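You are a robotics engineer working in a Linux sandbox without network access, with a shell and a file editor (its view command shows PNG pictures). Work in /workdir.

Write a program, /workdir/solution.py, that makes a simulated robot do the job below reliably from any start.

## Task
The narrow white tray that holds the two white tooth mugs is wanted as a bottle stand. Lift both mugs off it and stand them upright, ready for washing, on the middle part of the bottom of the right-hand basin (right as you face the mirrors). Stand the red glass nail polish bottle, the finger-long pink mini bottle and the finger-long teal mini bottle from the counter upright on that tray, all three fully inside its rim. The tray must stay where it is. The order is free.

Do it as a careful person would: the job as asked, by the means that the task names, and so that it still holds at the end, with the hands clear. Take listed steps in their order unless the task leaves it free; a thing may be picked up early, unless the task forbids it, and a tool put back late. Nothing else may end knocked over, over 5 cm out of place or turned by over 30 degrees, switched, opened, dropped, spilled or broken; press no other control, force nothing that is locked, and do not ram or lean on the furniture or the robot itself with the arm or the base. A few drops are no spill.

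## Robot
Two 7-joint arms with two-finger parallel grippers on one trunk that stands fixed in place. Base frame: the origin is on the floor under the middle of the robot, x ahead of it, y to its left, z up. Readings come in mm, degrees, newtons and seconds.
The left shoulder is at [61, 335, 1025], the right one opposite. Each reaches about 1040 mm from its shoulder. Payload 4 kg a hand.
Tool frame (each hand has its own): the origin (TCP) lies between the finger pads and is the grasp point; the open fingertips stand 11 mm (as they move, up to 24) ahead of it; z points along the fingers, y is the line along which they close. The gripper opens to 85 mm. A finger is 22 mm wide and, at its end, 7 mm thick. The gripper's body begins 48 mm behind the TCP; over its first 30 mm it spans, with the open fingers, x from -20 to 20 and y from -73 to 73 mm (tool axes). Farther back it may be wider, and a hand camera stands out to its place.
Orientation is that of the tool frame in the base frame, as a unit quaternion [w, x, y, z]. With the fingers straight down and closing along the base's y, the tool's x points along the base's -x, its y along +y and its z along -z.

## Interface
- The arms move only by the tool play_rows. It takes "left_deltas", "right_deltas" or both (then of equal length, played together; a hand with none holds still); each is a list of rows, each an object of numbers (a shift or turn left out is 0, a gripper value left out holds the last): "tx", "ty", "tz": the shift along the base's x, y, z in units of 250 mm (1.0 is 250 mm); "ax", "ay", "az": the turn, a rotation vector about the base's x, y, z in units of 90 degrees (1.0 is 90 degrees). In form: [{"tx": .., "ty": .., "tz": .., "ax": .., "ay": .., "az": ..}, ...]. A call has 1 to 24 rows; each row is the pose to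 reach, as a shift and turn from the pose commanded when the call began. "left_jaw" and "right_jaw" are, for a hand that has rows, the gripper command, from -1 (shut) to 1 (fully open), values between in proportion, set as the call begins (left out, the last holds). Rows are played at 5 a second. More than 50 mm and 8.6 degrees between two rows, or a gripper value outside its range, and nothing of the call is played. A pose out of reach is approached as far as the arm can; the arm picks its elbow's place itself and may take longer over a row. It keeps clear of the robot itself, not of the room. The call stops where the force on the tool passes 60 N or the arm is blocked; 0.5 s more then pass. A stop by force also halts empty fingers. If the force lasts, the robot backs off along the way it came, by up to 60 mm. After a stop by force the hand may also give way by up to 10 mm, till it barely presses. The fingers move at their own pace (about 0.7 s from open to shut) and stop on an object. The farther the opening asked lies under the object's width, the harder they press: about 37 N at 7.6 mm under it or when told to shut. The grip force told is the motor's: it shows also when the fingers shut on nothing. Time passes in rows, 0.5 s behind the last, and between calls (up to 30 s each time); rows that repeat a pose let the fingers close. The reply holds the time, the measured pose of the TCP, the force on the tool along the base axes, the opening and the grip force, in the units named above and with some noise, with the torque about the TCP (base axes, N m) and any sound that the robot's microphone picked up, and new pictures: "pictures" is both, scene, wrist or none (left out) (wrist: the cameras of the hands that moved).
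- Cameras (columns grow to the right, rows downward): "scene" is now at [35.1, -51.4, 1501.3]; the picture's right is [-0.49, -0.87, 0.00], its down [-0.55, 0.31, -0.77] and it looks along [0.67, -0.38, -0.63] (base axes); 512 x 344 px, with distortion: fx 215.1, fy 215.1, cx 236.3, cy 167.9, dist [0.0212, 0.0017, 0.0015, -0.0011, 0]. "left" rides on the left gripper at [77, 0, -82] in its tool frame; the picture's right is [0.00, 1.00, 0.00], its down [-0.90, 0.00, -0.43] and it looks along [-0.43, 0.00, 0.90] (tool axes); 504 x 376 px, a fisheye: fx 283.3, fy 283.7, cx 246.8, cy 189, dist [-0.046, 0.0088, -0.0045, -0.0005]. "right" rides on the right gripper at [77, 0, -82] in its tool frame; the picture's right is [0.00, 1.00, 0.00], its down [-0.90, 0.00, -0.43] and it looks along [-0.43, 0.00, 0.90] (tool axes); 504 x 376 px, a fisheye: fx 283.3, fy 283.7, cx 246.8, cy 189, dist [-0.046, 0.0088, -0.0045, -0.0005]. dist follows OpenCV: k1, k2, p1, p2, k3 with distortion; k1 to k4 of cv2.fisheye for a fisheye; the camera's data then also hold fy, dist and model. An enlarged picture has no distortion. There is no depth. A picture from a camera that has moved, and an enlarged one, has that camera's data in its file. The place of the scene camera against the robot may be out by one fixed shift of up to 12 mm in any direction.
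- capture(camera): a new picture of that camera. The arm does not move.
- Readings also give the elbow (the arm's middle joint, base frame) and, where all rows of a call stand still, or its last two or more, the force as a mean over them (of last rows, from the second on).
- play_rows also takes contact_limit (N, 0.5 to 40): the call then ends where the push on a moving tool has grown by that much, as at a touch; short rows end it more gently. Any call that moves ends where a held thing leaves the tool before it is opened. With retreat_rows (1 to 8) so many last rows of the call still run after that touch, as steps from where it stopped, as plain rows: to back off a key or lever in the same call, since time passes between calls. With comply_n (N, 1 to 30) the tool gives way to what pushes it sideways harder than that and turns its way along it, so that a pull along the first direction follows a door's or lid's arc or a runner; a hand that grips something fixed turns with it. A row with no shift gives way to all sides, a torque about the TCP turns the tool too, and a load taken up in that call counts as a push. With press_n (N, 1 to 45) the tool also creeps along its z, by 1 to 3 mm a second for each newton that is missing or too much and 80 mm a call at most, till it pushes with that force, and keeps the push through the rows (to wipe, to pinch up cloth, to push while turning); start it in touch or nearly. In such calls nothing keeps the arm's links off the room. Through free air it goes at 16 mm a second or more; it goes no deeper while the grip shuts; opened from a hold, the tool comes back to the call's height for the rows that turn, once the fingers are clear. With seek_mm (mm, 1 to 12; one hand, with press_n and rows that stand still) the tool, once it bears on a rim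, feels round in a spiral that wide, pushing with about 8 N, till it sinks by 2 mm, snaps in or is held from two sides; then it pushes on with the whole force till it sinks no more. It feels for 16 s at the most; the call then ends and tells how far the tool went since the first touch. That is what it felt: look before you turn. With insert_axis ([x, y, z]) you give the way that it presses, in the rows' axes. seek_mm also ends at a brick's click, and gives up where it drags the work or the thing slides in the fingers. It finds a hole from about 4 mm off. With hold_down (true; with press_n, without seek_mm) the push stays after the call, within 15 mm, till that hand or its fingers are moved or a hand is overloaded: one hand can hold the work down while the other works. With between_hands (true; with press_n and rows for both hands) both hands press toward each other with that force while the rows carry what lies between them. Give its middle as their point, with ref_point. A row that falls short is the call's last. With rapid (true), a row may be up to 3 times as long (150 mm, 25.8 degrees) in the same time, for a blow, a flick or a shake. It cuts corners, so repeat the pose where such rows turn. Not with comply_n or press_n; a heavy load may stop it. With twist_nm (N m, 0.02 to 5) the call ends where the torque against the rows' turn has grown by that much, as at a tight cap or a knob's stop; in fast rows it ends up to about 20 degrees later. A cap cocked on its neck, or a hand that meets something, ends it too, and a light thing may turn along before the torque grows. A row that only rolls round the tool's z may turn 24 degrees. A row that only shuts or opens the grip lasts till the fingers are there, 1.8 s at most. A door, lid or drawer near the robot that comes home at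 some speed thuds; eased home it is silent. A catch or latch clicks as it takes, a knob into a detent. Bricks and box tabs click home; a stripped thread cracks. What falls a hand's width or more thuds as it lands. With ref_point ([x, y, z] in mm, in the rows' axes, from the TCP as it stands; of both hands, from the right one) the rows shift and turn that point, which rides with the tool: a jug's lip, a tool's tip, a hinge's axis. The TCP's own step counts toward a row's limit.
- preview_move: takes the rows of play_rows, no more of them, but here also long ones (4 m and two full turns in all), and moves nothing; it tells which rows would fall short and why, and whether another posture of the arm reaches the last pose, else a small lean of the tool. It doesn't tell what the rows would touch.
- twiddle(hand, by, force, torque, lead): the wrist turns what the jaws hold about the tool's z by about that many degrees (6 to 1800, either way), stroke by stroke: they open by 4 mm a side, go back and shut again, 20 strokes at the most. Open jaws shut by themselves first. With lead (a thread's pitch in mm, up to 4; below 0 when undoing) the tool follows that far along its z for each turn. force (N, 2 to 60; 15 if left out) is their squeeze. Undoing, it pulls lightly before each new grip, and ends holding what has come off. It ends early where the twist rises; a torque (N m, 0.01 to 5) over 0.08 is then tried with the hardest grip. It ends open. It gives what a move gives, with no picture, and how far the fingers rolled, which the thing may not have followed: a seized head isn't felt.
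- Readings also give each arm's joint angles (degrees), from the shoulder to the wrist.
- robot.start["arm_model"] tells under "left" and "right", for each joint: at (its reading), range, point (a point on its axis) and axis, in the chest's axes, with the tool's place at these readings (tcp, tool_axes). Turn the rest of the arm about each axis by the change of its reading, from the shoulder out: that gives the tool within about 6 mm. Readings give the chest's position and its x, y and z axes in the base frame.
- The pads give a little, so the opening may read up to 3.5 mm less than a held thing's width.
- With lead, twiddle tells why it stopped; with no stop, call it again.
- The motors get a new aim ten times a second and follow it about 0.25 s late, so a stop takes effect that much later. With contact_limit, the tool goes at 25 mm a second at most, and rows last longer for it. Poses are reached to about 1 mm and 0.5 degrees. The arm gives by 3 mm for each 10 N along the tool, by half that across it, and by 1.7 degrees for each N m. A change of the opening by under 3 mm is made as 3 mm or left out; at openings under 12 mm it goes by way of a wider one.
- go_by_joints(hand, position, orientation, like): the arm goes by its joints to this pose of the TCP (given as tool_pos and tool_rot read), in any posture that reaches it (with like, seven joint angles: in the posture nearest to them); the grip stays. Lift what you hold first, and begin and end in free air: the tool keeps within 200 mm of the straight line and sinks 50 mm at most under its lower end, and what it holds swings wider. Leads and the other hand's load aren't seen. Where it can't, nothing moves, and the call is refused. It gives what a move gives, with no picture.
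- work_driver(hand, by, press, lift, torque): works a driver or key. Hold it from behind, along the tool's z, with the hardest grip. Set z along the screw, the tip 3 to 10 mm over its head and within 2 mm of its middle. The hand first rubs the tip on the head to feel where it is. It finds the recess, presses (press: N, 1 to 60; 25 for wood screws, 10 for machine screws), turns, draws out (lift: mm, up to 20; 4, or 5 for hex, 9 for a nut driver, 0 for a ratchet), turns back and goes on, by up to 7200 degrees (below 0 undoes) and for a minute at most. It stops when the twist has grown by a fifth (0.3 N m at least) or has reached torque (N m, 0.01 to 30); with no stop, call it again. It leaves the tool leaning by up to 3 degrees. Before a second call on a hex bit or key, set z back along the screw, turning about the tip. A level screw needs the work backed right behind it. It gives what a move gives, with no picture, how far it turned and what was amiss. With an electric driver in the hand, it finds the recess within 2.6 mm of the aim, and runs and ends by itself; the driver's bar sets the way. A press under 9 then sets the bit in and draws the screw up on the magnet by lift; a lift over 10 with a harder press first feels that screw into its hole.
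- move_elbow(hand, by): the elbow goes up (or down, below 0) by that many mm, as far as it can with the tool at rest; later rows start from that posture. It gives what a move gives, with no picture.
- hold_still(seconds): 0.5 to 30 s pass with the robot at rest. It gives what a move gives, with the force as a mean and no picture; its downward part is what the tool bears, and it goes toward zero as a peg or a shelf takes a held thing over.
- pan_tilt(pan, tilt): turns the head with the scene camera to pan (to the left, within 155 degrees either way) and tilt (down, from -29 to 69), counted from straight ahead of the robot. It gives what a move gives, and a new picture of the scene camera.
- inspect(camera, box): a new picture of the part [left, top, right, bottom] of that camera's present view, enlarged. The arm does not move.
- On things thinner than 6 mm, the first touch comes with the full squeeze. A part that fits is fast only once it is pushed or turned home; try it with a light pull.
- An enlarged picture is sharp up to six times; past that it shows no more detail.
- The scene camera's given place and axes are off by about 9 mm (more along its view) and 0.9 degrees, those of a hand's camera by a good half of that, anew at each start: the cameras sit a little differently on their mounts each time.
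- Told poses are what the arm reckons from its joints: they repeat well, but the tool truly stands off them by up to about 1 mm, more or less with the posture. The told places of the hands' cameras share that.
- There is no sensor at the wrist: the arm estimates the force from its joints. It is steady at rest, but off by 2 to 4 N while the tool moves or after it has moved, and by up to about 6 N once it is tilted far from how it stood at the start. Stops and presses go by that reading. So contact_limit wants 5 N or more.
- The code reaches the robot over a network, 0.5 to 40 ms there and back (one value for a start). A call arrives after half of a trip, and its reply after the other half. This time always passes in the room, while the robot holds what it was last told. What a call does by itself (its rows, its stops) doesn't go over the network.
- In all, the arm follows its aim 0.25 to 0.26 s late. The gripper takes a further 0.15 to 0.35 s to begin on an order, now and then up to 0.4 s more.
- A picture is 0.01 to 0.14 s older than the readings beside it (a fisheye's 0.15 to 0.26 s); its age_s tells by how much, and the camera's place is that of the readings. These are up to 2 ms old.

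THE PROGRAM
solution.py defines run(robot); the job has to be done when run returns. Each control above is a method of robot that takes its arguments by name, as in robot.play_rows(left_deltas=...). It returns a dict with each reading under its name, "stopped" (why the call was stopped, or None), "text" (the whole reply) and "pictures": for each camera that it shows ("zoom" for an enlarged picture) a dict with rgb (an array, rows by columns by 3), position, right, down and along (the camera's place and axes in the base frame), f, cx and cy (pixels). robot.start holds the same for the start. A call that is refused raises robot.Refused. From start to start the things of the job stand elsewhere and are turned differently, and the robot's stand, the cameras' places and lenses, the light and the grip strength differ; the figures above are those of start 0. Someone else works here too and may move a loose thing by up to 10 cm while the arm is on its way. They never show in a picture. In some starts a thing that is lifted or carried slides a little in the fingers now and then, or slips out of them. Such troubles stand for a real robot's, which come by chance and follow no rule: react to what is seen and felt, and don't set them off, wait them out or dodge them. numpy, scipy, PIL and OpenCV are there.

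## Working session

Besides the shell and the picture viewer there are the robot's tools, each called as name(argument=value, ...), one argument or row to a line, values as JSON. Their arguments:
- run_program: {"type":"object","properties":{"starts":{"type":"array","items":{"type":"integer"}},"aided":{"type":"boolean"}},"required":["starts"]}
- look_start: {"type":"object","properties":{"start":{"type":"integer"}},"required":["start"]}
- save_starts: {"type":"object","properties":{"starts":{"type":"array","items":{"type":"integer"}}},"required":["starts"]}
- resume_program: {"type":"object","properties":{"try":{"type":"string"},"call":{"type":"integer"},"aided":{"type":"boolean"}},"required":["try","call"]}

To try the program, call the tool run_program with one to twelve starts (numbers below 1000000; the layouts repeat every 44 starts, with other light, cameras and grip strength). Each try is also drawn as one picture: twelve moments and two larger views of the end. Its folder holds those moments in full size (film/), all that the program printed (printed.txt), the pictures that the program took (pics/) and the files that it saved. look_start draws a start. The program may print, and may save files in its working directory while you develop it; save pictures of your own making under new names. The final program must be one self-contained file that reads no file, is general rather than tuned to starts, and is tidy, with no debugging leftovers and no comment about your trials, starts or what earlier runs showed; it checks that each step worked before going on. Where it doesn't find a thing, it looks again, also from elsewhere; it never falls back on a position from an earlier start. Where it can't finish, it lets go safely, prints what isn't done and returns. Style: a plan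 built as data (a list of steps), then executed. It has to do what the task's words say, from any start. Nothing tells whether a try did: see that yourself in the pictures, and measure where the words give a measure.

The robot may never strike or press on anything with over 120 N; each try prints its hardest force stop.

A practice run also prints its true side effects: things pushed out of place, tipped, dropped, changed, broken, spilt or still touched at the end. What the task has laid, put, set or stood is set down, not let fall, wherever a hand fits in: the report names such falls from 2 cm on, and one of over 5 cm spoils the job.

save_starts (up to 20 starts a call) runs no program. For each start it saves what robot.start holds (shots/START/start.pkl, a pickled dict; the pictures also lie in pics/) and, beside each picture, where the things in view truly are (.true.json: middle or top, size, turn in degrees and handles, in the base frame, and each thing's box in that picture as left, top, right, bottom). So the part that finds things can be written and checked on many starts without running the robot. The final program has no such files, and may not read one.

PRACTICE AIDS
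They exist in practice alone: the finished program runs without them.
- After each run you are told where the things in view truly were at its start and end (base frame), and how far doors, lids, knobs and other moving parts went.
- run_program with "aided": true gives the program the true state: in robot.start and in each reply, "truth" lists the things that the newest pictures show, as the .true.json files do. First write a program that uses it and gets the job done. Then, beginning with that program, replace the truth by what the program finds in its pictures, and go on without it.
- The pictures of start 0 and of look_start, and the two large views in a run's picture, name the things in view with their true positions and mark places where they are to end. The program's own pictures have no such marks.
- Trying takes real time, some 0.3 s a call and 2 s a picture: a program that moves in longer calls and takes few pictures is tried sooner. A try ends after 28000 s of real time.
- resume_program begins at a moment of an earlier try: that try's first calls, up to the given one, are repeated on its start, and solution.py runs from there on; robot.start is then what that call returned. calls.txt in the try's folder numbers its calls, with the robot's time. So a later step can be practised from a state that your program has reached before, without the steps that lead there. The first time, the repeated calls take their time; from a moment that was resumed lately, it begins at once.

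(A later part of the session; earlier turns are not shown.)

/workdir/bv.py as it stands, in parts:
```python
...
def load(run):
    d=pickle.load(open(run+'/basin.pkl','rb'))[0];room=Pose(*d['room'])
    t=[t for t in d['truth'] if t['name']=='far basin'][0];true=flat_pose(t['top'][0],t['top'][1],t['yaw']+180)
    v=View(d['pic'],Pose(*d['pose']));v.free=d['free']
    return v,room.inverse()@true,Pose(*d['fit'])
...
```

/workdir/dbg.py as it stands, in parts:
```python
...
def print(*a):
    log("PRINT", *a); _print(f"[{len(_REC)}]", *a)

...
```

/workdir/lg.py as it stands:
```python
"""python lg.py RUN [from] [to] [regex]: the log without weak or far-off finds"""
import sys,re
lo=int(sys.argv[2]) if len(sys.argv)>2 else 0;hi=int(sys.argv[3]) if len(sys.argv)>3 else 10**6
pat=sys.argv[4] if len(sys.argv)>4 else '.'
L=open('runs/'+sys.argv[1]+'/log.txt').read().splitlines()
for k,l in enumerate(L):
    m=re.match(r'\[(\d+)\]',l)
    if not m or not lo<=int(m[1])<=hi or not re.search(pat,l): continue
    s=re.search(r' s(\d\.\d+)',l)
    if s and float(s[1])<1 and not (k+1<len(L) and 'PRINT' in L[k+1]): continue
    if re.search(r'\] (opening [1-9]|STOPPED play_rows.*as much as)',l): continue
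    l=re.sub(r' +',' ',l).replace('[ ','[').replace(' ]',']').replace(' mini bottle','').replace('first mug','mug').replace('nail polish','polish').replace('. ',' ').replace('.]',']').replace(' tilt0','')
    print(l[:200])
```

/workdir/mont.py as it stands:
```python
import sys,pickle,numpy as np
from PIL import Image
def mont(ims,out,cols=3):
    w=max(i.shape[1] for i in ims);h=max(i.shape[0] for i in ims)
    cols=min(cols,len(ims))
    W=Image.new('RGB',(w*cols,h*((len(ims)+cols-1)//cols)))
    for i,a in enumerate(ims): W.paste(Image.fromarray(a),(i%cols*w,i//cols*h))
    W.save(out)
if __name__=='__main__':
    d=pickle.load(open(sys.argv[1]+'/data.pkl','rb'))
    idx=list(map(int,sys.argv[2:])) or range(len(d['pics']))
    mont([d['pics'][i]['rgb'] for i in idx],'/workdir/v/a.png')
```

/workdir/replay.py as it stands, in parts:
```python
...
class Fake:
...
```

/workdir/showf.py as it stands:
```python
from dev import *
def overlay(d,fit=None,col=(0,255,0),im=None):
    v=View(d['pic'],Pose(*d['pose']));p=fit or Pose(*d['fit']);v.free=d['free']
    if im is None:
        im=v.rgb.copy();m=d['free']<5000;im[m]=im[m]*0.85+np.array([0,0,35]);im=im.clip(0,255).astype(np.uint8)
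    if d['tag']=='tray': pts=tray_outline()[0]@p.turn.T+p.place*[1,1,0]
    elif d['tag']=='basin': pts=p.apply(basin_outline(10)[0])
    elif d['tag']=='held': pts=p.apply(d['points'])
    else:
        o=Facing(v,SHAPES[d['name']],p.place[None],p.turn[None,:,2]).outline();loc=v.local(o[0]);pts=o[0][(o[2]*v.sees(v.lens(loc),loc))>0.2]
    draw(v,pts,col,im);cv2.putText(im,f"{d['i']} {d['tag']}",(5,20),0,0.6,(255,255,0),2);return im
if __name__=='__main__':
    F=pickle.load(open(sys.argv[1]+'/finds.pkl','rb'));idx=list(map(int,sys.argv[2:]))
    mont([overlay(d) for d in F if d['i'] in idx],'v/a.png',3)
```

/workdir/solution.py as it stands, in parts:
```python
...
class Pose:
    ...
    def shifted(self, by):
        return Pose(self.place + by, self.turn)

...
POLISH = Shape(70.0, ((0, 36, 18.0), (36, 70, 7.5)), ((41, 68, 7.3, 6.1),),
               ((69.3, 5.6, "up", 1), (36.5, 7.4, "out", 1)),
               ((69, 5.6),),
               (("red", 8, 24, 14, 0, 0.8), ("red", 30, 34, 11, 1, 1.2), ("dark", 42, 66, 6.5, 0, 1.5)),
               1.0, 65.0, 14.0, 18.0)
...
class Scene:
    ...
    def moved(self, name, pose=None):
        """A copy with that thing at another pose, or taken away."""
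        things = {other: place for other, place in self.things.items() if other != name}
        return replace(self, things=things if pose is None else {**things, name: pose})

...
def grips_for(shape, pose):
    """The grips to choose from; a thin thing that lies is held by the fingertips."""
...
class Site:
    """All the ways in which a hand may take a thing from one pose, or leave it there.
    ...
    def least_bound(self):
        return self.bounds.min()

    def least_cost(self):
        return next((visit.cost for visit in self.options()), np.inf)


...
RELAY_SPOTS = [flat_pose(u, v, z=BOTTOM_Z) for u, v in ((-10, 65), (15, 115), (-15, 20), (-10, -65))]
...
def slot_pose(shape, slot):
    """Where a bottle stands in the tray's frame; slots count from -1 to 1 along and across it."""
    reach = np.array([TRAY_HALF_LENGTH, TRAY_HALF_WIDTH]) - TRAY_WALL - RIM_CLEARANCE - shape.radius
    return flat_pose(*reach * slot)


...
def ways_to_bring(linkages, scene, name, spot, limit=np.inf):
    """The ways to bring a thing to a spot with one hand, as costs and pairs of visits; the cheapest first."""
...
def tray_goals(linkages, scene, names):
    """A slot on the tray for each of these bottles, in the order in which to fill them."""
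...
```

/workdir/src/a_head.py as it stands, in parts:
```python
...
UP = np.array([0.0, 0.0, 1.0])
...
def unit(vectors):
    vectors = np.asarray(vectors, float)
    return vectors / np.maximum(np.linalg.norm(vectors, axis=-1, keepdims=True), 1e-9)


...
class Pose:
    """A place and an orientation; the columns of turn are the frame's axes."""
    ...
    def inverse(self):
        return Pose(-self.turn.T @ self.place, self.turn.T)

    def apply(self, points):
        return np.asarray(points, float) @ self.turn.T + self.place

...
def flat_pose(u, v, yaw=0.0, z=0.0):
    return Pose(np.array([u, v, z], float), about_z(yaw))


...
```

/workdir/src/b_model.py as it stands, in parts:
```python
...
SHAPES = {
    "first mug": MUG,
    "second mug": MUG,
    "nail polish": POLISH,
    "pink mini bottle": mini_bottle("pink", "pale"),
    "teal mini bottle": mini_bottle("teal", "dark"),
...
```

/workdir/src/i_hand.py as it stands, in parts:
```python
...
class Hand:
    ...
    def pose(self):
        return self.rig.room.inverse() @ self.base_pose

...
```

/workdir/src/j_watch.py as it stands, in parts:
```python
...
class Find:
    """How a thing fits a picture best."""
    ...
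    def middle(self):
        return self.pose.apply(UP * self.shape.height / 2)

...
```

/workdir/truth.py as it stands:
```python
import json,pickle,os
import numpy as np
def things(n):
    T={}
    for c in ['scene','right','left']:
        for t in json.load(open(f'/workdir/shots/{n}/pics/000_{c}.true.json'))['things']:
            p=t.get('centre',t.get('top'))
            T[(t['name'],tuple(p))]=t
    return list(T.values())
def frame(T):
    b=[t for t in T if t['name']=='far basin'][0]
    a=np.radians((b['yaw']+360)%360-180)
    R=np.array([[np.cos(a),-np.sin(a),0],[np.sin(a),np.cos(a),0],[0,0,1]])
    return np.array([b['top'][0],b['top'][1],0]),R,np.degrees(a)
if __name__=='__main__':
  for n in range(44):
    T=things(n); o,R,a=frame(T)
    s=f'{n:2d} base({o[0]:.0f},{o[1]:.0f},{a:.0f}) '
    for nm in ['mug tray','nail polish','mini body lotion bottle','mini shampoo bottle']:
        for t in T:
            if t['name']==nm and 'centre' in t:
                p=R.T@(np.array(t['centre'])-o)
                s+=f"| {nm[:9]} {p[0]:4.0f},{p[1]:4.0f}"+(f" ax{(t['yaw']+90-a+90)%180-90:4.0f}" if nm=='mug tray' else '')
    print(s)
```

```bash
cd /workdir && python lg.py 020_start13 50 125; echo;  python lg.py 020_start13 235 260
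```

```text
[52] TAKE mug right sur2 t46u h-10 c10.5 at[225 271.2 967.3] empty[-61, 11, 20, -122, 21, 40] loaded[0, 0, 22, -117, 21, 60]
[55] stand mug [230.6 271.5 929] e0.39 c0.93 s1.10 ERR [0.7 0.5 -0.5]
[58] stand mug [219.2 274.9 929] e0.50 c0.93 s1.40 ERR [-10.7 3.9 -0.5]
[60] TAKE mug right sur4 t36u h-27 c9.4 at[204.3 255.7 999.8] empty[-34, 17, 53, -124, 17, 73] loaded[0, 0, 22, -122, 26, 72]
[63] stand mug [233.3 270.8 929] e0.53 c0.93 s1.47 ERR [3.4 -0.2 -0.5]
[64] TAKE mug right sur2 t46u h0 c11.5 at[224.7 270.8 967.3] empty[-62, 0, 20, -124, 0, 40] loaded[0, 0, 22, -125, 0, 60]
[67] stand mug [231.3 271.1 929] e0.44 c0.93 s1.22 ERR [1.3 -0 -0.5]
[70] stand mug [220.2 272.4 929] e0.53 c0.93 s1.46 ERR [-9.7 1.3 -0.5]
[71] route right 1.1s [[101.0, 270.0, 1096.0], [-133.0, 546.0, 1052.0], [96.0, 294.0, 1012.0]]
[74] TAKE mug right sur0 t54o h-10 c6.9 at[220.2 272.4 981] empty[-62, 11, 15, -124, 22, 31] loaded[0, 0, 22, -122, -26, 72]
[77] stand mug [231.2 270.2 929] e0.54 c0.93 s1.50 ERR [1.3 -0.9 -0.5]
[77] PRINT the mug can't be got at
[85] stand mug [230.3 268.6 929] e0.67 c0.93 s1.87 ERR [0.3 -2.5 -0.5]
[85] stand mug [28.2 -107.7 827] e0.65 c0.93 s1.80 ERR [-2.1 0.5 0.5]
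[92] stand polish [138.8 -374.3 813] e0.66 c0.88 s1.77 ERR [-1 -0 0]
[92] stand pink [42.5 -409.5 813] e0.62 c0.76 s1.61 ERR [0.1 0.6 0]
[92] stand teal [27.8 -467 813] e0.63 c0.76 s1.63 ERR [-0.1 0.5 0]
[92] stand teal [27.7 -467 813] e0.64 c0.77 s1.66 ERR [-0.2 0.4 0]
[92] SURVEY 17s {'first ': [230.0, 269.0, 929.0, 0], 'second': [28.0, -108.0, 827.0, 0], 'nail p': [139.0, -374.0, 813.0, 0], 'pink m': [42.0, -410.0, 813.0, 0], 'teal m': [28.0, -467.0, 813.0, 0]}
[92] PLAN 24s [('first ', -26.0, -45.0), ('nail p', 0.0, -7.0), ('pink m', 46.0, 10.0), ('teal m', -46.0, 10.0)]
[92] route right 1.4s [[-20.0, -300.0, 1150.0], [50.0, 116.0, 1090.0], [86.0, 314.0, 1007.0]]
[95] TAKE mug right sur2 t46o h-40 c14.6 at[223.6 274.1 967.3] empty[-47, 40, 20, -137, 40, 40] loaded[0, 0, 22, -120, 36, 60]
[98] stand mug [230.8 270.1 929] e0.60 c0.93 s1.67 ERR [0.9 -0.9 -0.5]
[101] in sight 0.60 score 0.71
[101] PRINT the mug isn't where it was expected
[110] stand mug [232.5 269 929] e0.68 c0.93 s1.88 ERR [2.5 -2.1 -0.5]
[110] stand mug [28.6 -108.1 827] e0.67 c0.93 s1.85 ERR [-1.7 0.2 0.5]
[117] stand polish [138 -374.4 813] e0.69 c0.88 s1.83 ERR [-1.9 -0.2 0]
[117] stand pink [41.8 -409.6 813] e0.61 c0.77 s1.61 ERR [-0.7 0.6 0]
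[117] stand teal [27.1 -467 813] e0.65 c0.77 s1.66 ERR [-0.7 0.5 0]
[117] stand teal [27.3 -467 813] e0.61 c0.76 s1.59 ERR [-0.6 0.5 0]
[117] SURVEY 21s {'first ': [232.0, 269.0, 929.0, 0], 'second': [29.0, -108.0, 827.0, 0], 'nail p': [138.0, -374.0, 813.0, 0], 'pink m': [42.0, -410.0, 813.0, 0], 'teal m': [27.0, -467.0, 813.0, 0]}
[117] PLAN 20s [('first ', -26.0, -45.0), ('nail p', 0.0, -7.0), ('pink m', 46.0, 10.0), ('teal m', -46.0, 10.0)]
[119] TAKE mug right sur0 t54o h20 c14.5 at[232.5 269 981] empty[-59, -22, 15, -149, -22, 35] loaded[0, 0, 22, -122, 26, 72]
[122] stand mug [231.1 270.2 929] e0.54 c0.93 s1.50 ERR [1.1 -0.8 -0.5]
[125] in sight 0.29 score 0.45

[235] TAKE teal right sur0 t46u h-10 c1.0 at[27.1 -467 868] empty[-46, 8, 45, -92, 16, 90] loaded[0, 0, 60, 0, 0, 130]
[238] stand teal [29.2 -467 813] e0.54 c0.99 s1.67 ERR [1.3 0.5 0]
[241] stand teal [28.1 -468.3 813] e0.53 c0.99 s1.65 ERR [0.3 -0.8 0]
[243] opening 0.00 -> 29.30 F [0 -1.1 1.3] [29.1 -467.8 867.6]
[245] imprint 399 TRUE shift [-0.7 0.4 0.7] tilt 0
[249] held teal n399 shift [0 0 0] swivel 0.0 q0 0.62 w29.3 TRUE shift [-0.3 0.2 0.7] tilt 0 (est 0.1)
[249] route right 0.9s None
[253] held teal n399 shift [0 0 0] swivel 0.0 q0 0.58 w29.3 TRUE shift [-0.7 0.7 0.3] tilt 0 (est 0.0)
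[254] stand polish [223.3 226.5 929] e0.54 c0.79 s1.51 ERR [-15.2 -13.5 0]
[254] in sight 0.30 score 1.51
[254] in sight 0.00 score 0.05
[254] PRINT the teal can't be set down there as it is held
[256] held teal n399 shift [0 0 0] swivel 0.0 q0 0.60 w29.3 TRUE shift [-0.7 0.7 0.3] tilt 0 (est 0.0)
[257] REFUSED go_by_joints it found no way there; nothing moved
[258] REFUSED go_by_joints it found no way there; nothing moved
```

```bash
cd /workdir && export OMP_NUM_THREADS=1 OPENBLAS_NUM_THREADS=1; (timeout 570 python holds.py runs/020_start13 runs/020_start24 & timeout 570 python holds.py runs/020_start22 runs/020_start26; wait); cat > sf.py <<'E'
"""python sf.py RUN:i,j[:name] ...: overlays of the fit (green) and the truth (red)"""
from showf import *
TN={"first mug":"tooth mug","nail polish":"nail polish","pink mini bottle":"mini body lotion bottle","teal mini bottle":"mini shampoo bottle"}
ims=[]
for a in sys.argv[1:]:
    run,ii,*name=a.split(':');ii=list(map(int,ii.split(',')))
    for d in pickle.load(open('runs/'+run+'/finds.pkl','rb')):
        if d['i'] in ii and (not name or d['name'].startswith(name[0])):
            im=overlay(d)
            if d['tag']=='stand':
                ts=[Pose(*d['room']).inverse().apply(t['centre']) for t in d['truth'] if t['name']==TN[d['name']]]
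                if ts:
                    t=min(ts,key=lambda p:np.linalg.norm(p[:2]-d['fit'][0][:2]));overlay(d,flat_pose(t[0],t[1],z=d['fit'][0][2]),(255,0,0),im)
            ims.append(im)
mont(ims,'v/a.png',3)
E
python sf.py 020_start13:58,70,101,254 020_start26:60
```

```text
(no output)
```

View /workdir/v/a.png

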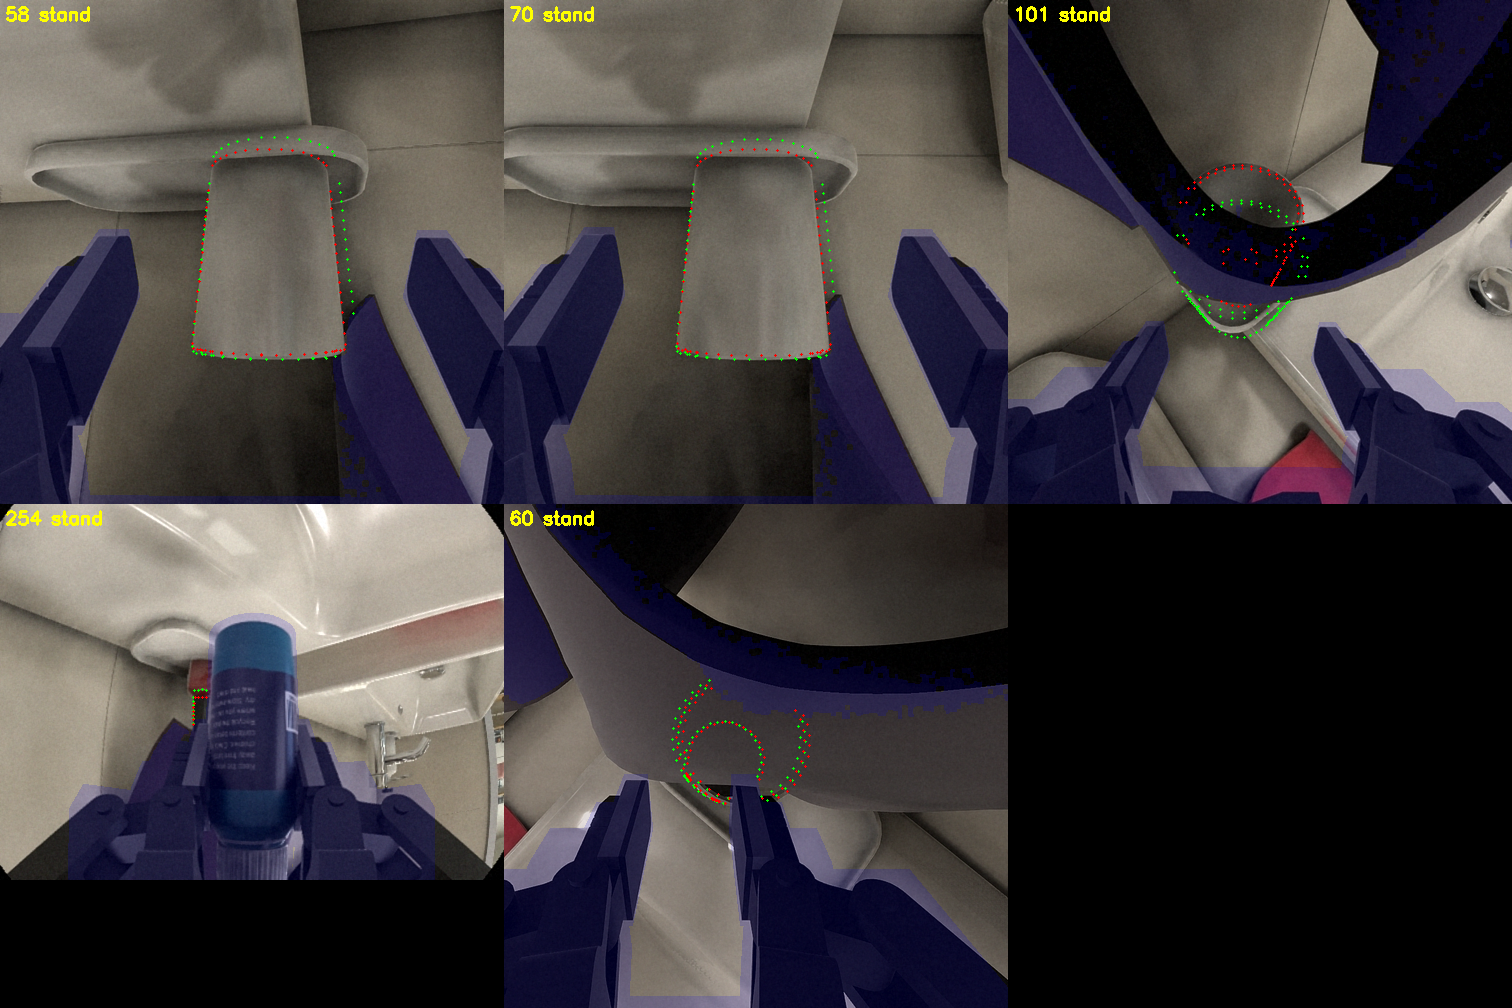

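```bash
cd /workdir && python sf.py 020_start22:136,141,144:nail 020_start24:157,160,212:nail; python lg.py 020_start22 0 20 'camera|polish'; python lg.py 020_start26 120 137 'TAKE|stand|impr'
```

```text
[0] camera [-0.6 -2.2 -8.9]
[0] camera [-4.3 -8.4 5.8]
[15] stand polish [76.6 -383.6 813] e0.63 c0.85 s1.70 ERR [-2.1 -0.5 0]
[15] stand polish [76.5 -383.7 813] e0.67 c0.82 s1.74 ERR [-2.1 -0.6 0]
[120] stand teal [-50.8 -398.5 813] e0.63 c0.74 s1.61 ERR [0.8 1.3 0]
[122] stand polish [57.1 -340.5 813] e0.60 c0.90 s1.69 ERR [-0.3 1.3 0]
[125] stand polish [56.7 -343.9 813] e0.73 c0.90 s1.89 ERR [-0.7 -2 0]
[129] imprint 351 TRUE shift [-1.2 -1 1.7] tilt 1
```

View /workdir/v/a.png

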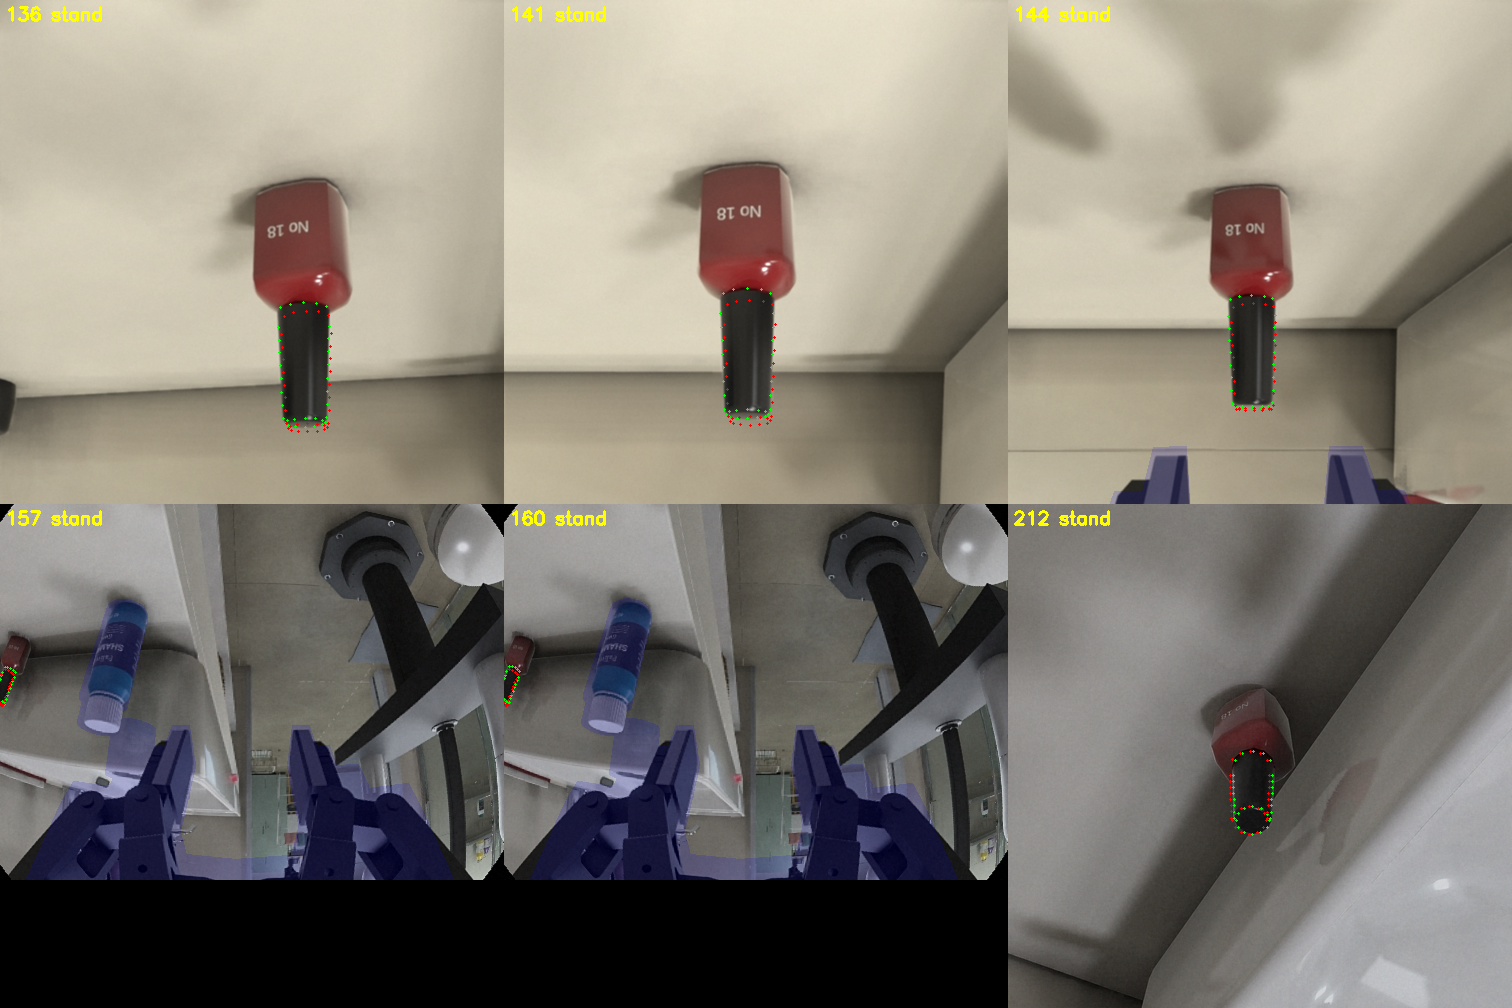

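```bash
cd /workdir && export OMP_NUM_THREADS=1 OPENBLAS_NUM_THREADS=1; cat > st.py <<'E'
from dev import *
TN={"first mug":"tooth mug","nail polish":"nail polish","pink mini bottle":"mini body lotion bottle","teal mini bottle":"mini shampoo bottle"}
R=[]
for f in sorted(glob.glob('runs/01[6-9]*/finds.pkl')+glob.glob('runs/02*/finds.pkl')):
    for d in pickle.load(open(f,'rb')):
        if d['tag']!='stand': continue
        sh=SHAPES[d['name']];F=Find(Pose(*d['fit']),d['e'],d['c'],sh)
        ts=[Pose(*d['room']).inverse().apply(t['centre']) for t in d['truth'] if t['name']==TN[d['name']] and t.get('tilt',0)<5]
        if not ts or F.score<1.2: continue
        t=min(ts,key=lambda p:np.linalg.norm(p[:2]-F.middle[:2]));e=(F.middle-t)[:2]
        if np.linalg.norm(e)>25: continue
        ray=F.pose.apply(UP*sh.grip_height)-d['pose'][0];a=unit(ray[:2])
        R.append((np.linalg.norm(ray),np.degrees(np.arcsin(-unit(ray)[2])),e@a,e@[-a[1],a[0]],sh.height))
R=np.array(R);print(len(R))
for lo,hi in((100,190),(190,260),(260,340),(340,450),(450,700)):
    for a,b in((-20,15),(15,25),(25,40),(40,60),(60,91)):
        s=R[(R[:,0]>lo)&(R[:,0]<=hi)&(R[:,1]>a)&(R[:,1]<=b)]
        if len(s)>2: print(lo,hi,a,b,len(s),'along rms %.1f max %.1f  across rms %.1f max %.1f'%(np.sqrt((s[:,2]**2).mean()),abs(s[:,2]).max(),np.sqrt((s[:,3]**2).mean()),abs(s[:,3]).max()))
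E
python st.py; cat lay2.py; cat src/f_joints.py
```

```text
750
100 190 -20 15 12 along rms 5.2 max 11.1  across rms 1.0 max 2.2
100 190 15 25 13 along rms 1.4 max 2.2  across rms 0.8 max 2.0
100 190 25 40 20 along rms 1.9 max 5.1  across rms 0.8 max 1.9
100 190 40 60 14 along rms 1.5 max 4.6  across rms 0.8 max 1.4
100 190 60 91 50 along rms 1.3 max 2.8  across rms 1.1 max 3.0
190 260 -20 15 18 along rms 7.1 max 20.4  across rms 1.0 max 1.8
190 260 15 25 17 along rms 3.2 max 7.4  across rms 1.2 max 3.2
190 260 25 40 67 along rms 2.0 max 6.8  across rms 0.9 max 2.2
190 260 40 60 121 along rms 1.9 max 5.7  across rms 1.2 max 2.8
190 260 60 91 69 along rms 1.4 max 3.3  across rms 1.4 max 3.2
260 340 15 25 9 along rms 4.2 max 9.0  across rms 1.4 max 2.3
260 340 25 40 22 along rms 3.2 max 8.3  across rms 1.8 max 2.8
260 340 40 60 12 along rms 2.0 max 5.7  across rms 1.0 max 2.2
260 340 60 91 23 along rms 1.2 max 2.9  across rms 1.2 max 2.5
340 450 25 40 5 along rms 2.6 max 3.3  across rms 1.1 max 1.6
340 450 40 60 107 along rms 2.4 max 8.2  across rms 1.4 max 4.0
340 450 60 91 31 along rms 1.8 max 4.9  across rms 1.8 max 4.6
450 700 15 25 11 along rms 2.6 max 5.2  across rms 2.0 max 3.3
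450 700 25 40 106 along rms 4.4 max 13.4  across rms 2.4 max 5.6
450 700 40 60 20 along rms 3.0 max 5.5  across rms 1.8 max 4.2
from lay import *
def show(n,mugs=False):
    sc,L=layout(n);t=time.time();steps=make_plan(L,sc);dt=time.time()-t;out=[]
    for s in steps:
        if s.action!='leave': continue
        spot=s.target(sc);k=0
        for c,a,b in ways_to_bring(L,sc,s.name,spot):
            l=L[a.side=='right'];o=L[a.side=='left']
            links=[(o.mount.place,o.mount.place+UP,55)]
            r=Router(l,sc.moved(s.name),loaded_balls(SHAPES[s.name],a.grip),links,a.grip.held).route(a.exit,b.entries)
            if r or k>4: break
            k+=1
        sup=f's{spot.place[0]-LEDGE_FRONT_U:.0f}' if s.on_tray and spot.place[0]<160 else ''
        out.append(s.name[0]+(f'{s.spot.place[0]:.0f},{s.spot.place[1]:.0f}' if s.on_tray else '' if s.name in MUGS else 'rly')+' '+(desc(a)[:6]+f':{a.cost:.0f}>{b.cost:.0f}').replace(' ','')+'!'*k+(f'/{len(r)}' if r else 'NOROUTE'))
        sc=sc.moved(s.name,spot)
    print(n,f'{dt:.0f}s','' if all(in_place(sc,k) for k in SHAPES) else 'FAIL',' | '.join(out),flush=True)
if __name__=='__main__':
    for n in map(int,sys.argv[1:]): show(n)
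# ---------------------------------------------------------------- postures and routes

UPPER_ARM, FOREARM, WRIST_TO_TOOL = 420.8, 314.4, 309.4
JOINT_LOW = np.array([-175, -126, -175, 2, -175, -117, -175])
JOINT_HIGH = np.array([175, 126, 175, 145, 175, 117, 175])
JOINT_SIGNS = {"left": np.array([-1, 1, 1, 1, 1, 1, 1]), "right": np.array([1, 1, -1, 1, -1, 1, -1])}
JOINT_WEIGHTS = np.array([1, 1, 1, 1, 0.6, 0.6, 0.4]) / 70
TOOL_FLIP = np.diag([-1.0, -1.0, 1.0])
ELBOW_SWINGS = np.arange(-20.0, 81.0, 10.0)                # outward from straight up, about the line to the wrist


def azimuth(vectors):
    return np.degrees(np.arctan2(vectors[..., 1], vectors[..., 0]))


def polar(vectors):
    return np.degrees(np.arccos(np.clip(vectors[..., 2], -1, 1)))


class Linkage:
    """One arm's geometry, with shoulder and wrist taken as ball joints."""

    def __init__(self, side, chest):
        self.side, self.outward, self.chest = side, 1 if side == "left" else -1, chest
        self.mount = chest @ flat_pose(60, 330 * self.outward)

    def postures(self, places, turns, swings=ELBOW_SWINGS):
        """Joint angles and their strain for each tool pose, bend of the wrist and swing of the elbow."""
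        turns = self.mount.turn.T @ turns
        wrist = (places - self.mount.place) @ self.mount.turn - WRIST_TO_TOOL * turns[..., 2]
        span, axis = np.linalg.norm(wrist, axis=-1, keepdims=True), unit(wrist)
        along = np.minimum((UPPER_ARM ** 2 - FOREARM ** 2 + span ** 2) / (2 * span), UPPER_ARM - 0.01)
        up = unit(UP - axis[:, 2:] * axis) * np.sqrt(UPPER_ARM ** 2 - along ** 2)
        swing = np.radians(swings)[:, None]
        elbow = (along * axis)[:, None] + np.cos(swing) * up[:, None] + np.sin(swing) * self.outward * np.cross(up, axis)[:, None]
        q1, q2 = azimuth(elbow), polar(elbow / UPPER_ARM)
        upper = about_z(q1) @ about_y(q2)
        forearm = np.einsum("...ji,...j->...i", upper, unit(wrist[:, None] - elbow))
        q3, q4 = azimuth(forearm), polar(forearm)
        rest = np.swapaxes(upper @ about_z(q3) @ about_y(q4), -1, -2) @ (turns @ TOOL_FLIP)[:, None]
        sets = [(q1, q2, q3, q4, azimuth(bend * rest[..., 2]), bend * polar(rest[..., 2]),
                 azimuth(bend * rest[..., 2, :] * [-1, 1, 1])) for bend in (1, -1)]
        angles = np.stack([np.stack(each, -1) for each in sets], 1) * JOINT_SIGNS[self.side]
        margin = np.minimum(angles - JOINT_LOW, JOINT_HIGH - angles)
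        strain = (3 * np.square(ramp(margin, 22, 0)).sum(-1) + 3 * np.square(ramp(angles[..., 3], 35, 10))
                  + 2 * np.square(ramp(np.abs(angles[..., [1, 5]]), 20, 0)).sum(-1)
                  + np.square((swings - 30) / 70))
        trunk = self.trunk_gap(self.mount.apply(elbow), self.mount.apply(wrist)[:, None])[:, None]
        return angles, np.where((margin.min(-1) > 4) & (angles[..., 3] > 17) & (trunk > 0), strain, np.inf)

    def frames(self, angles):
        """Elbow, wrist, tool place and tool turn for each set of joint angles."""
        q = np.moveaxis(angles * JOINT_SIGNS[self.side], -1, 0)
        turn = self.mount.turn @ about_z(q[0]) @ about_y(q[1])
        elbow = self.mount.place + UPPER_ARM * turn[..., 2]
        turn = turn @ about_z(q[2]) @ about_y(q[3])
        wrist = elbow + FOREARM * turn[..., 2]
        turn = turn @ about_z(q[4]) @ about_y(q[5]) @ about_z(q[6]) @ TOOL_FLIP
        return elbow, wrist, wrist + WRIST_TO_TOOL * turn[..., 2], turn

    def trunk_gap(self, *points):
        ends = self.chest.apply([[0, 0, -400], [30, 0, 480]])
        return functools.reduce(np.minimum, [to_rod(some, *ends, 160) for some in points])

    def links(self, angles):
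        """The arm as rods."""
        joints = [self.mount.place, *(part[0] for part in self.frames(np.array([angles]))[:3])]
        return list(zip(joints, joints[1:], (55, 55, 85)))


@dataclass
class Stop:
    """A tool pose with a posture that reaches it."""
    pose: Pose
    angles: np.ndarray
    strain: float = 0.0


def over_the_edge(places):
    """How near a carried thing is to being over the floor, from 0 to 2."""
    return 2 * ramp(places[..., 0], -30, -120)


def joint_distance(some, others):
    return np.linalg.norm((some - others) * np.float32(JOINT_WEIGHTS), axis=-1)


def stops_at(linkage, poses, swings=ELBOW_SWINGS, most_strain=6.0):
    places, turns = np.array([pose.place for pose in poses]), np.array([pose.turn for pose in poses])
    angles, strain = linkage.postures(places, turns, swings)
    return [Stop(poses[at[0]], angles[at], strain[at]) for at in zip(*np.nonzero(strain < most_strain))]


class Router:
    """Finds a chain of moves by the joints through free air."""

    def __init__(self, linkage, scene, balls, other_links, load=None):
        self.linkage, self.scene, self.balls, self.other_links, self.load = linkage, scene, balls, other_links, load

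    def gaps(self, elbows, wrists, places, turns):
        points = carried(self.balls, places, turns)
        arm = np.float32(np.swapaxes(np.linspace(elbows, wrists, 6), 0, 1))
        points, radii = np.concatenate([points, arm], 1), np.r_[self.balls[:, 3], [55] * 6]
        others = np.min([to_rod(points, *link) for link in self.other_links] + [towel_field()(points)], 0)
        return np.minimum(self.scene.gaps(points, radii).min(0), (others - radii).min(-1))

    def leg_costs(self, start, ends):
        """What the legs from one set of joint angles to many cost; infinite where the tool would swing too wide."""
        elbows, wrists, places, turns = self.linkage.frames(np.linspace(start, ends, 7))
        offsets, along = places - places[0], unit(places[-1] - places[0])
        ahead = np.clip((offsets * along).sum(-1), 0, np.linalg.norm(offsets[-1], axis=-1))
        stray = np.linalg.norm(offsets - ahead[..., None] * along, axis=-1).max(0)
        sink = places[[0, -1], :, 2].min(0) - places[..., 2].min(0)
        fine = (stray < 150) & (sink < 30) & (self.linkage.trunk_gap(elbows, wrists, places).min(0) > -20)
        costs = joint_distance(start, ends) + stray / 100
        if self.load is not None:
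            lean = polar(turns @ self.load.turn[:, 2])
            lean = lean.max(0) - lean[[0, -1]].max(0)
            fine &= stray < 100
            costs += lean / 20 + 4 * (start[5] * ends[:, 5] < 0) + over_the_edge(places).mean(0)
            costs += 2 * ramp(places[..., 2], 1040, 1240).mean(0)
        return np.where(fine, costs, np.inf)

    def is_free(self, start, end):
        """Whether a leg keeps well clear of everything; near its ends it need only be as clear as they are."""
        parts = np.linspace(0, 1, int(np.clip(np.abs(end.angles - start.angles).max() / 3, 6, 45)))[:, None]
        elbows, wrists, places, turns = self.linkage.frames(start.angles + parts * (end.angles - start.angles))
        places = places + (1 - parts) * (start.pose.place - places[0])
        gaps = self.gaps(elbows, wrists, places, turns)
        gone = np.r_[0, np.cumsum(np.linalg.norm(np.diff(places, axis=0), axis=1))]
        return (gaps >= np.minimum(28, np.minimum(gaps[0] + 0.1 * gone, gaps[-1] + 0.1 * (gone[-1] - gone)) - 1)).all()

    def hubs(self, start, goal):
        """Stops in open air: near the ends of the route, between them and along the front of the basin."""
        first, last = start.pose, goal.pose
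        poses = [pose.shifted(by) for pose in (first, last) for by in ([0, 0, 90], [-90, 0, 30], [-90, 0, 120])]
        for part, u, z in itertools.product((0.25, 0.5, 0.75), (-20, 50), (1030, 1090)):
            between = first.toward(last, part)
            poses.append(Pose(np.array([u, between.place[1], z]), between.turn))
        turns = [about_z(spin) @ pose.turn for pose in (first, last) for spin in (-90, -45, 0, 45, 90)]
        if self.load is None:
            turns += [tool_turn(heading, 0) for heading in (0, 90, 180, 270)]
        places = grid([-150, -20], [-450, -300, -150, 0, 150], [1050, 1150])
        poses += [Pose(place, turn) for place in places for turn in turns]
        stops = stops_at(self.linkage, poses, np.array([-20.0, 0.0, 30.0, 60.0]))
        return self.in_the_open(stops + (self.wrist_turns(start.angles, goal.angles) if self.load is None else []))

    def wrist_turns(self, start, goal):
        """Stops scattered round the joints' direct way, by which an empty hand can change its wrist's posture."""
        angles = np.linspace(start, goal, 500) + np.random.default_rng(0).normal(0, [15, 15, 15, 20, 20, 20, 10], (500, 7))
        places, turns = self.linkage.frames(angles)[2:]
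        fine = (((angles > JOINT_LOW + 10) & (angles < JOINT_HIGH - 10)).all(1) & (np.abs(angles[:, [1, 5]]) > 12).all(1)
                & (places[:, 0] > -450) & (places[:, 2] > 1000) & (places[:, 2] < 1400))
        return [Stop(Pose(places[i], turns[i]), angles[i], 4.0) for i in np.flatnonzero(fine)]

    def in_the_open(self, stops):
        if not stops:
            return []
        gaps = self.gaps(*self.linkage.frames(np.array([stop.angles for stop in stops])))
        return [stop for stop, gap in zip(stops, gaps) if gap > 32]

    def route(self, start, goals):
        """The stops on the cheapest way to any of the goals, or None."""
        nodes = [start] + goals + self.hubs(start, goals[0])
        angles, ends = np.array([node.angles for node in nodes]), slice(1, 1 + len(goals))
        entry = np.array([node.strain * (1.0 if i <= len(goals) else 0.2) for i, node in enumerate(nodes)]) + 0.7
        ahead = 1.6 * (joint_distance(angles[:, None], angles[ends]) + entry[ends]).min(1)
        ahead[ends] = 0
        queue, before = [(0.0, 0.0, 0, 0)], {}
        for _ in range(4000):
            if not queue or len(before) > 250:
                break
            _, cost, node, parent = heapq.heappop(queue)
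            if node in before or (node and not self.is_free(nodes[parent], nodes[node])):
                continue
            before[node] = parent
            if 1 <= node <= len(goals):
                chain = [node]
                while before[chain[0]]:
                    chain.insert(0, before[chain[0]])
                return [nodes[i] for i in chain]
            costs = cost + self.leg_costs(angles[node], angles) + entry
            for i in np.flatnonzero(np.isfinite(costs)):
                heapq.heappush(queue, (costs[i] + ahead[i], costs[i], i, node))
        return None
```

```bash
cd /workdir && export OMP_NUM_THREADS=1 OPENBLAS_NUM_THREADS=1; cat replay.py; cat > state.py <<'E'
"""python state.py RUN N: replay up to call N and dump the job's state; load(RUN,N) rebuilds it with the current source"""
import sys,types,pickle,os,numpy as np
def dump(run,n):
    from replay import Fake,End
    m=types.ModuleType('sol');sys.modules['sol']=m;G=m.__dict__
    exec(compile(open('runs/'+run+'/solution.py').read(),'sol','exec'),G);G['_ECHO']=True;G['_print']=lambda *a:None
    try: G['run'](Fake('runs/'+run,n))
    except End: pass
    J=G['_JOB'];P=lambda p:None if p is None else (p.place,p.turn)
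    loads={s:(h.load.name,P(h.load.grip.held),h.load.grip.width,h.load.grip.play,h.load.grip.surcharge,P(h.load.origin)) for s,h in J.hands.items() if h.load}
    pickle.dump(dict(things={k:P(p) for k,p in J.scene.things.items()},tray=P(J.scene.tray),fail=[P(p) for p in J.scene.failures],room=P(J.rig.room),
        readings=J.rig.readings,cams={s:P(h.camera) for s,h in J.hands.items()},loads=loads),open(f'runs/{run}/state{n}.pkl','wb'))
def load(G,run,n):
    f=f'runs/{run}/state{n}.pkl'
    if not os.path.exists(f): dump(run,n)
    d=pickle.load(open(f,'rb'));P=lambda p:None if p is None else G['Pose'](*p)
    J=G['Job'].__new__(G['Job']);J.rig=G['Rig'].__new__(G['Rig']);J.rig.readings=d['readings'];J.rig.room=P(d['room']);J.hands={}
    for s in ('left','right'):
        h=J.hands[s]=G['Hand'].__new__(G['Hand']);h.rig,h.side,h.load,h.parked,h.way_out,h.camera=J.rig,s,None,False,[],P(d['cams'][s])
        if s in d['loads']: l=d['loads'][s];h.load=G['Load'](l[0],G['Grip'](P(l[1]),*l[2:5]),P(l[5]))
    J.scene=G['Scene']({k:P(p) for k,p in d['things'].items()},P(d['tray']),[P(p) for p in d['fail']]);return J
if __name__=='__main__': dump(sys.argv[1],int(sys.argv[2]))
E
(python state.py 020_start24 208 & python state.py 020_start22 151; wait); cat > t1.py <<'E'
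from dev import *
import state
J=state.load(globals(),'020_start24',208);sc=J.scene;n='nail polish';p=sc.things[n];print(p.place)
g=grips_for(POLISH,p)
for dv in (0,-1,-2,-4):
    q=p.shifted([0,dv,0]);S=Site(J.linkages,sc,n,q,g,True);fin=np.isfinite(S.bounds)
    print(dv,'finite',fin.sum((1,2)),'least',S.least_bound(),'cost',S.least_cost(),len(S.visits))
    print([(n2,[round(float(c),1) for c,_,_ in itertools.islice(ways_to_bring(J.linkages,sc.moved(n,q),n,sp),1)]) for n2,sp in(('relay',RELAY_SPOTS[2]),('relay',RELAY_SPOTS[3]),('tray',sc.tray@slot_pose(POLISH,(0,0))),('tray',sc.tray@slot_pose(POLISH,(0,1))))])
print(tray_goals(J.linkages,sc,[n]))
E
python t1.py
```

```text
"""python replay.py RUN LAST : re-run the run's own solution on its recorded replies; keeps drawn finds in finds.pkl"""
import sys,pickle,os
import numpy as np,cv2
class End(BaseException): pass
class Fake:
    class Refused(Exception): pass
    def __init__(s,run,last):
        s.start,s.rec=pickle.load(open(run+'/rec.pkl','rb'));s.i=0;s.last=min(last,len(s.rec))
    def __getattr__(s,name):
        def f(**k):
            if s.i>=s.last: raise End()
            n,a,r=s.rec[s.i];s.i+=1
            if n!=name: print('DIVERGED at',s.i,n,name);raise End()
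            if isinstance(r,str): raise s.Refused(r)
            return r
        return f
def replay(run,last=10**6,src=None,echo=False):
    import types
    m=types.ModuleType('sol');sys.modules['sol']=m;G=m.__dict__
    exec(compile(open(src or run+'/solution.py').read(),'sol','exec'),G);G['_ECHO']=True
    if not echo: G['_print']=lambda *a:None
    try: G['run'](Fake(run,last))
    except End: pass
    return G
if __name__=='__main__':
    run=sys.argv[1];G=replay(run,int(sys.argv[2]) if len(sys.argv)>2 else 10**6)
    out=[]
    for i,tag,pic,pose,free,f,truth,room in G['_DRAW']:
        d=dict(i=i,tag=tag,pic=pic,pose=(pose.place,pose.turn),free=free,truth=truth,room=(room.place,room.turn))
        if tag=='held': d.update(name=tag,points=f[0],fit=(f[1].place,f[1].turn))
        elif hasattr(f,'shape'): d.update(name=G['_name'](f.shape),fit=(f.pose.place,f.pose.turn),e=f.edges,c=f.colours)
        else: d.update(name=tag,fit=(f.place,f.turn))
        out.append(d)
    pickle.dump(out,open(run+'/finds.pkl','wb'));print(len(out),'finds')
[ 101.51 -307.52  813.  ]
0 finite [0 0] least inf cost inf 0
[('relay', []), ('relay', []), ('tray', []), ('tray', [])]
-1 finite [0 0] least inf cost inf 0
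[('relay', []), ('relay', []), ('tray', []), ('tray', [])]
-2 finite [0 0] least inf cost inf 0
[('relay', []), ('relay', []), ('tray', []), ('tray', [])]
-4 finite [0 0] least inf cost inf 0
[('relay', []), ('relay', []), ('tray', []), ('tray', [])]
[]
```

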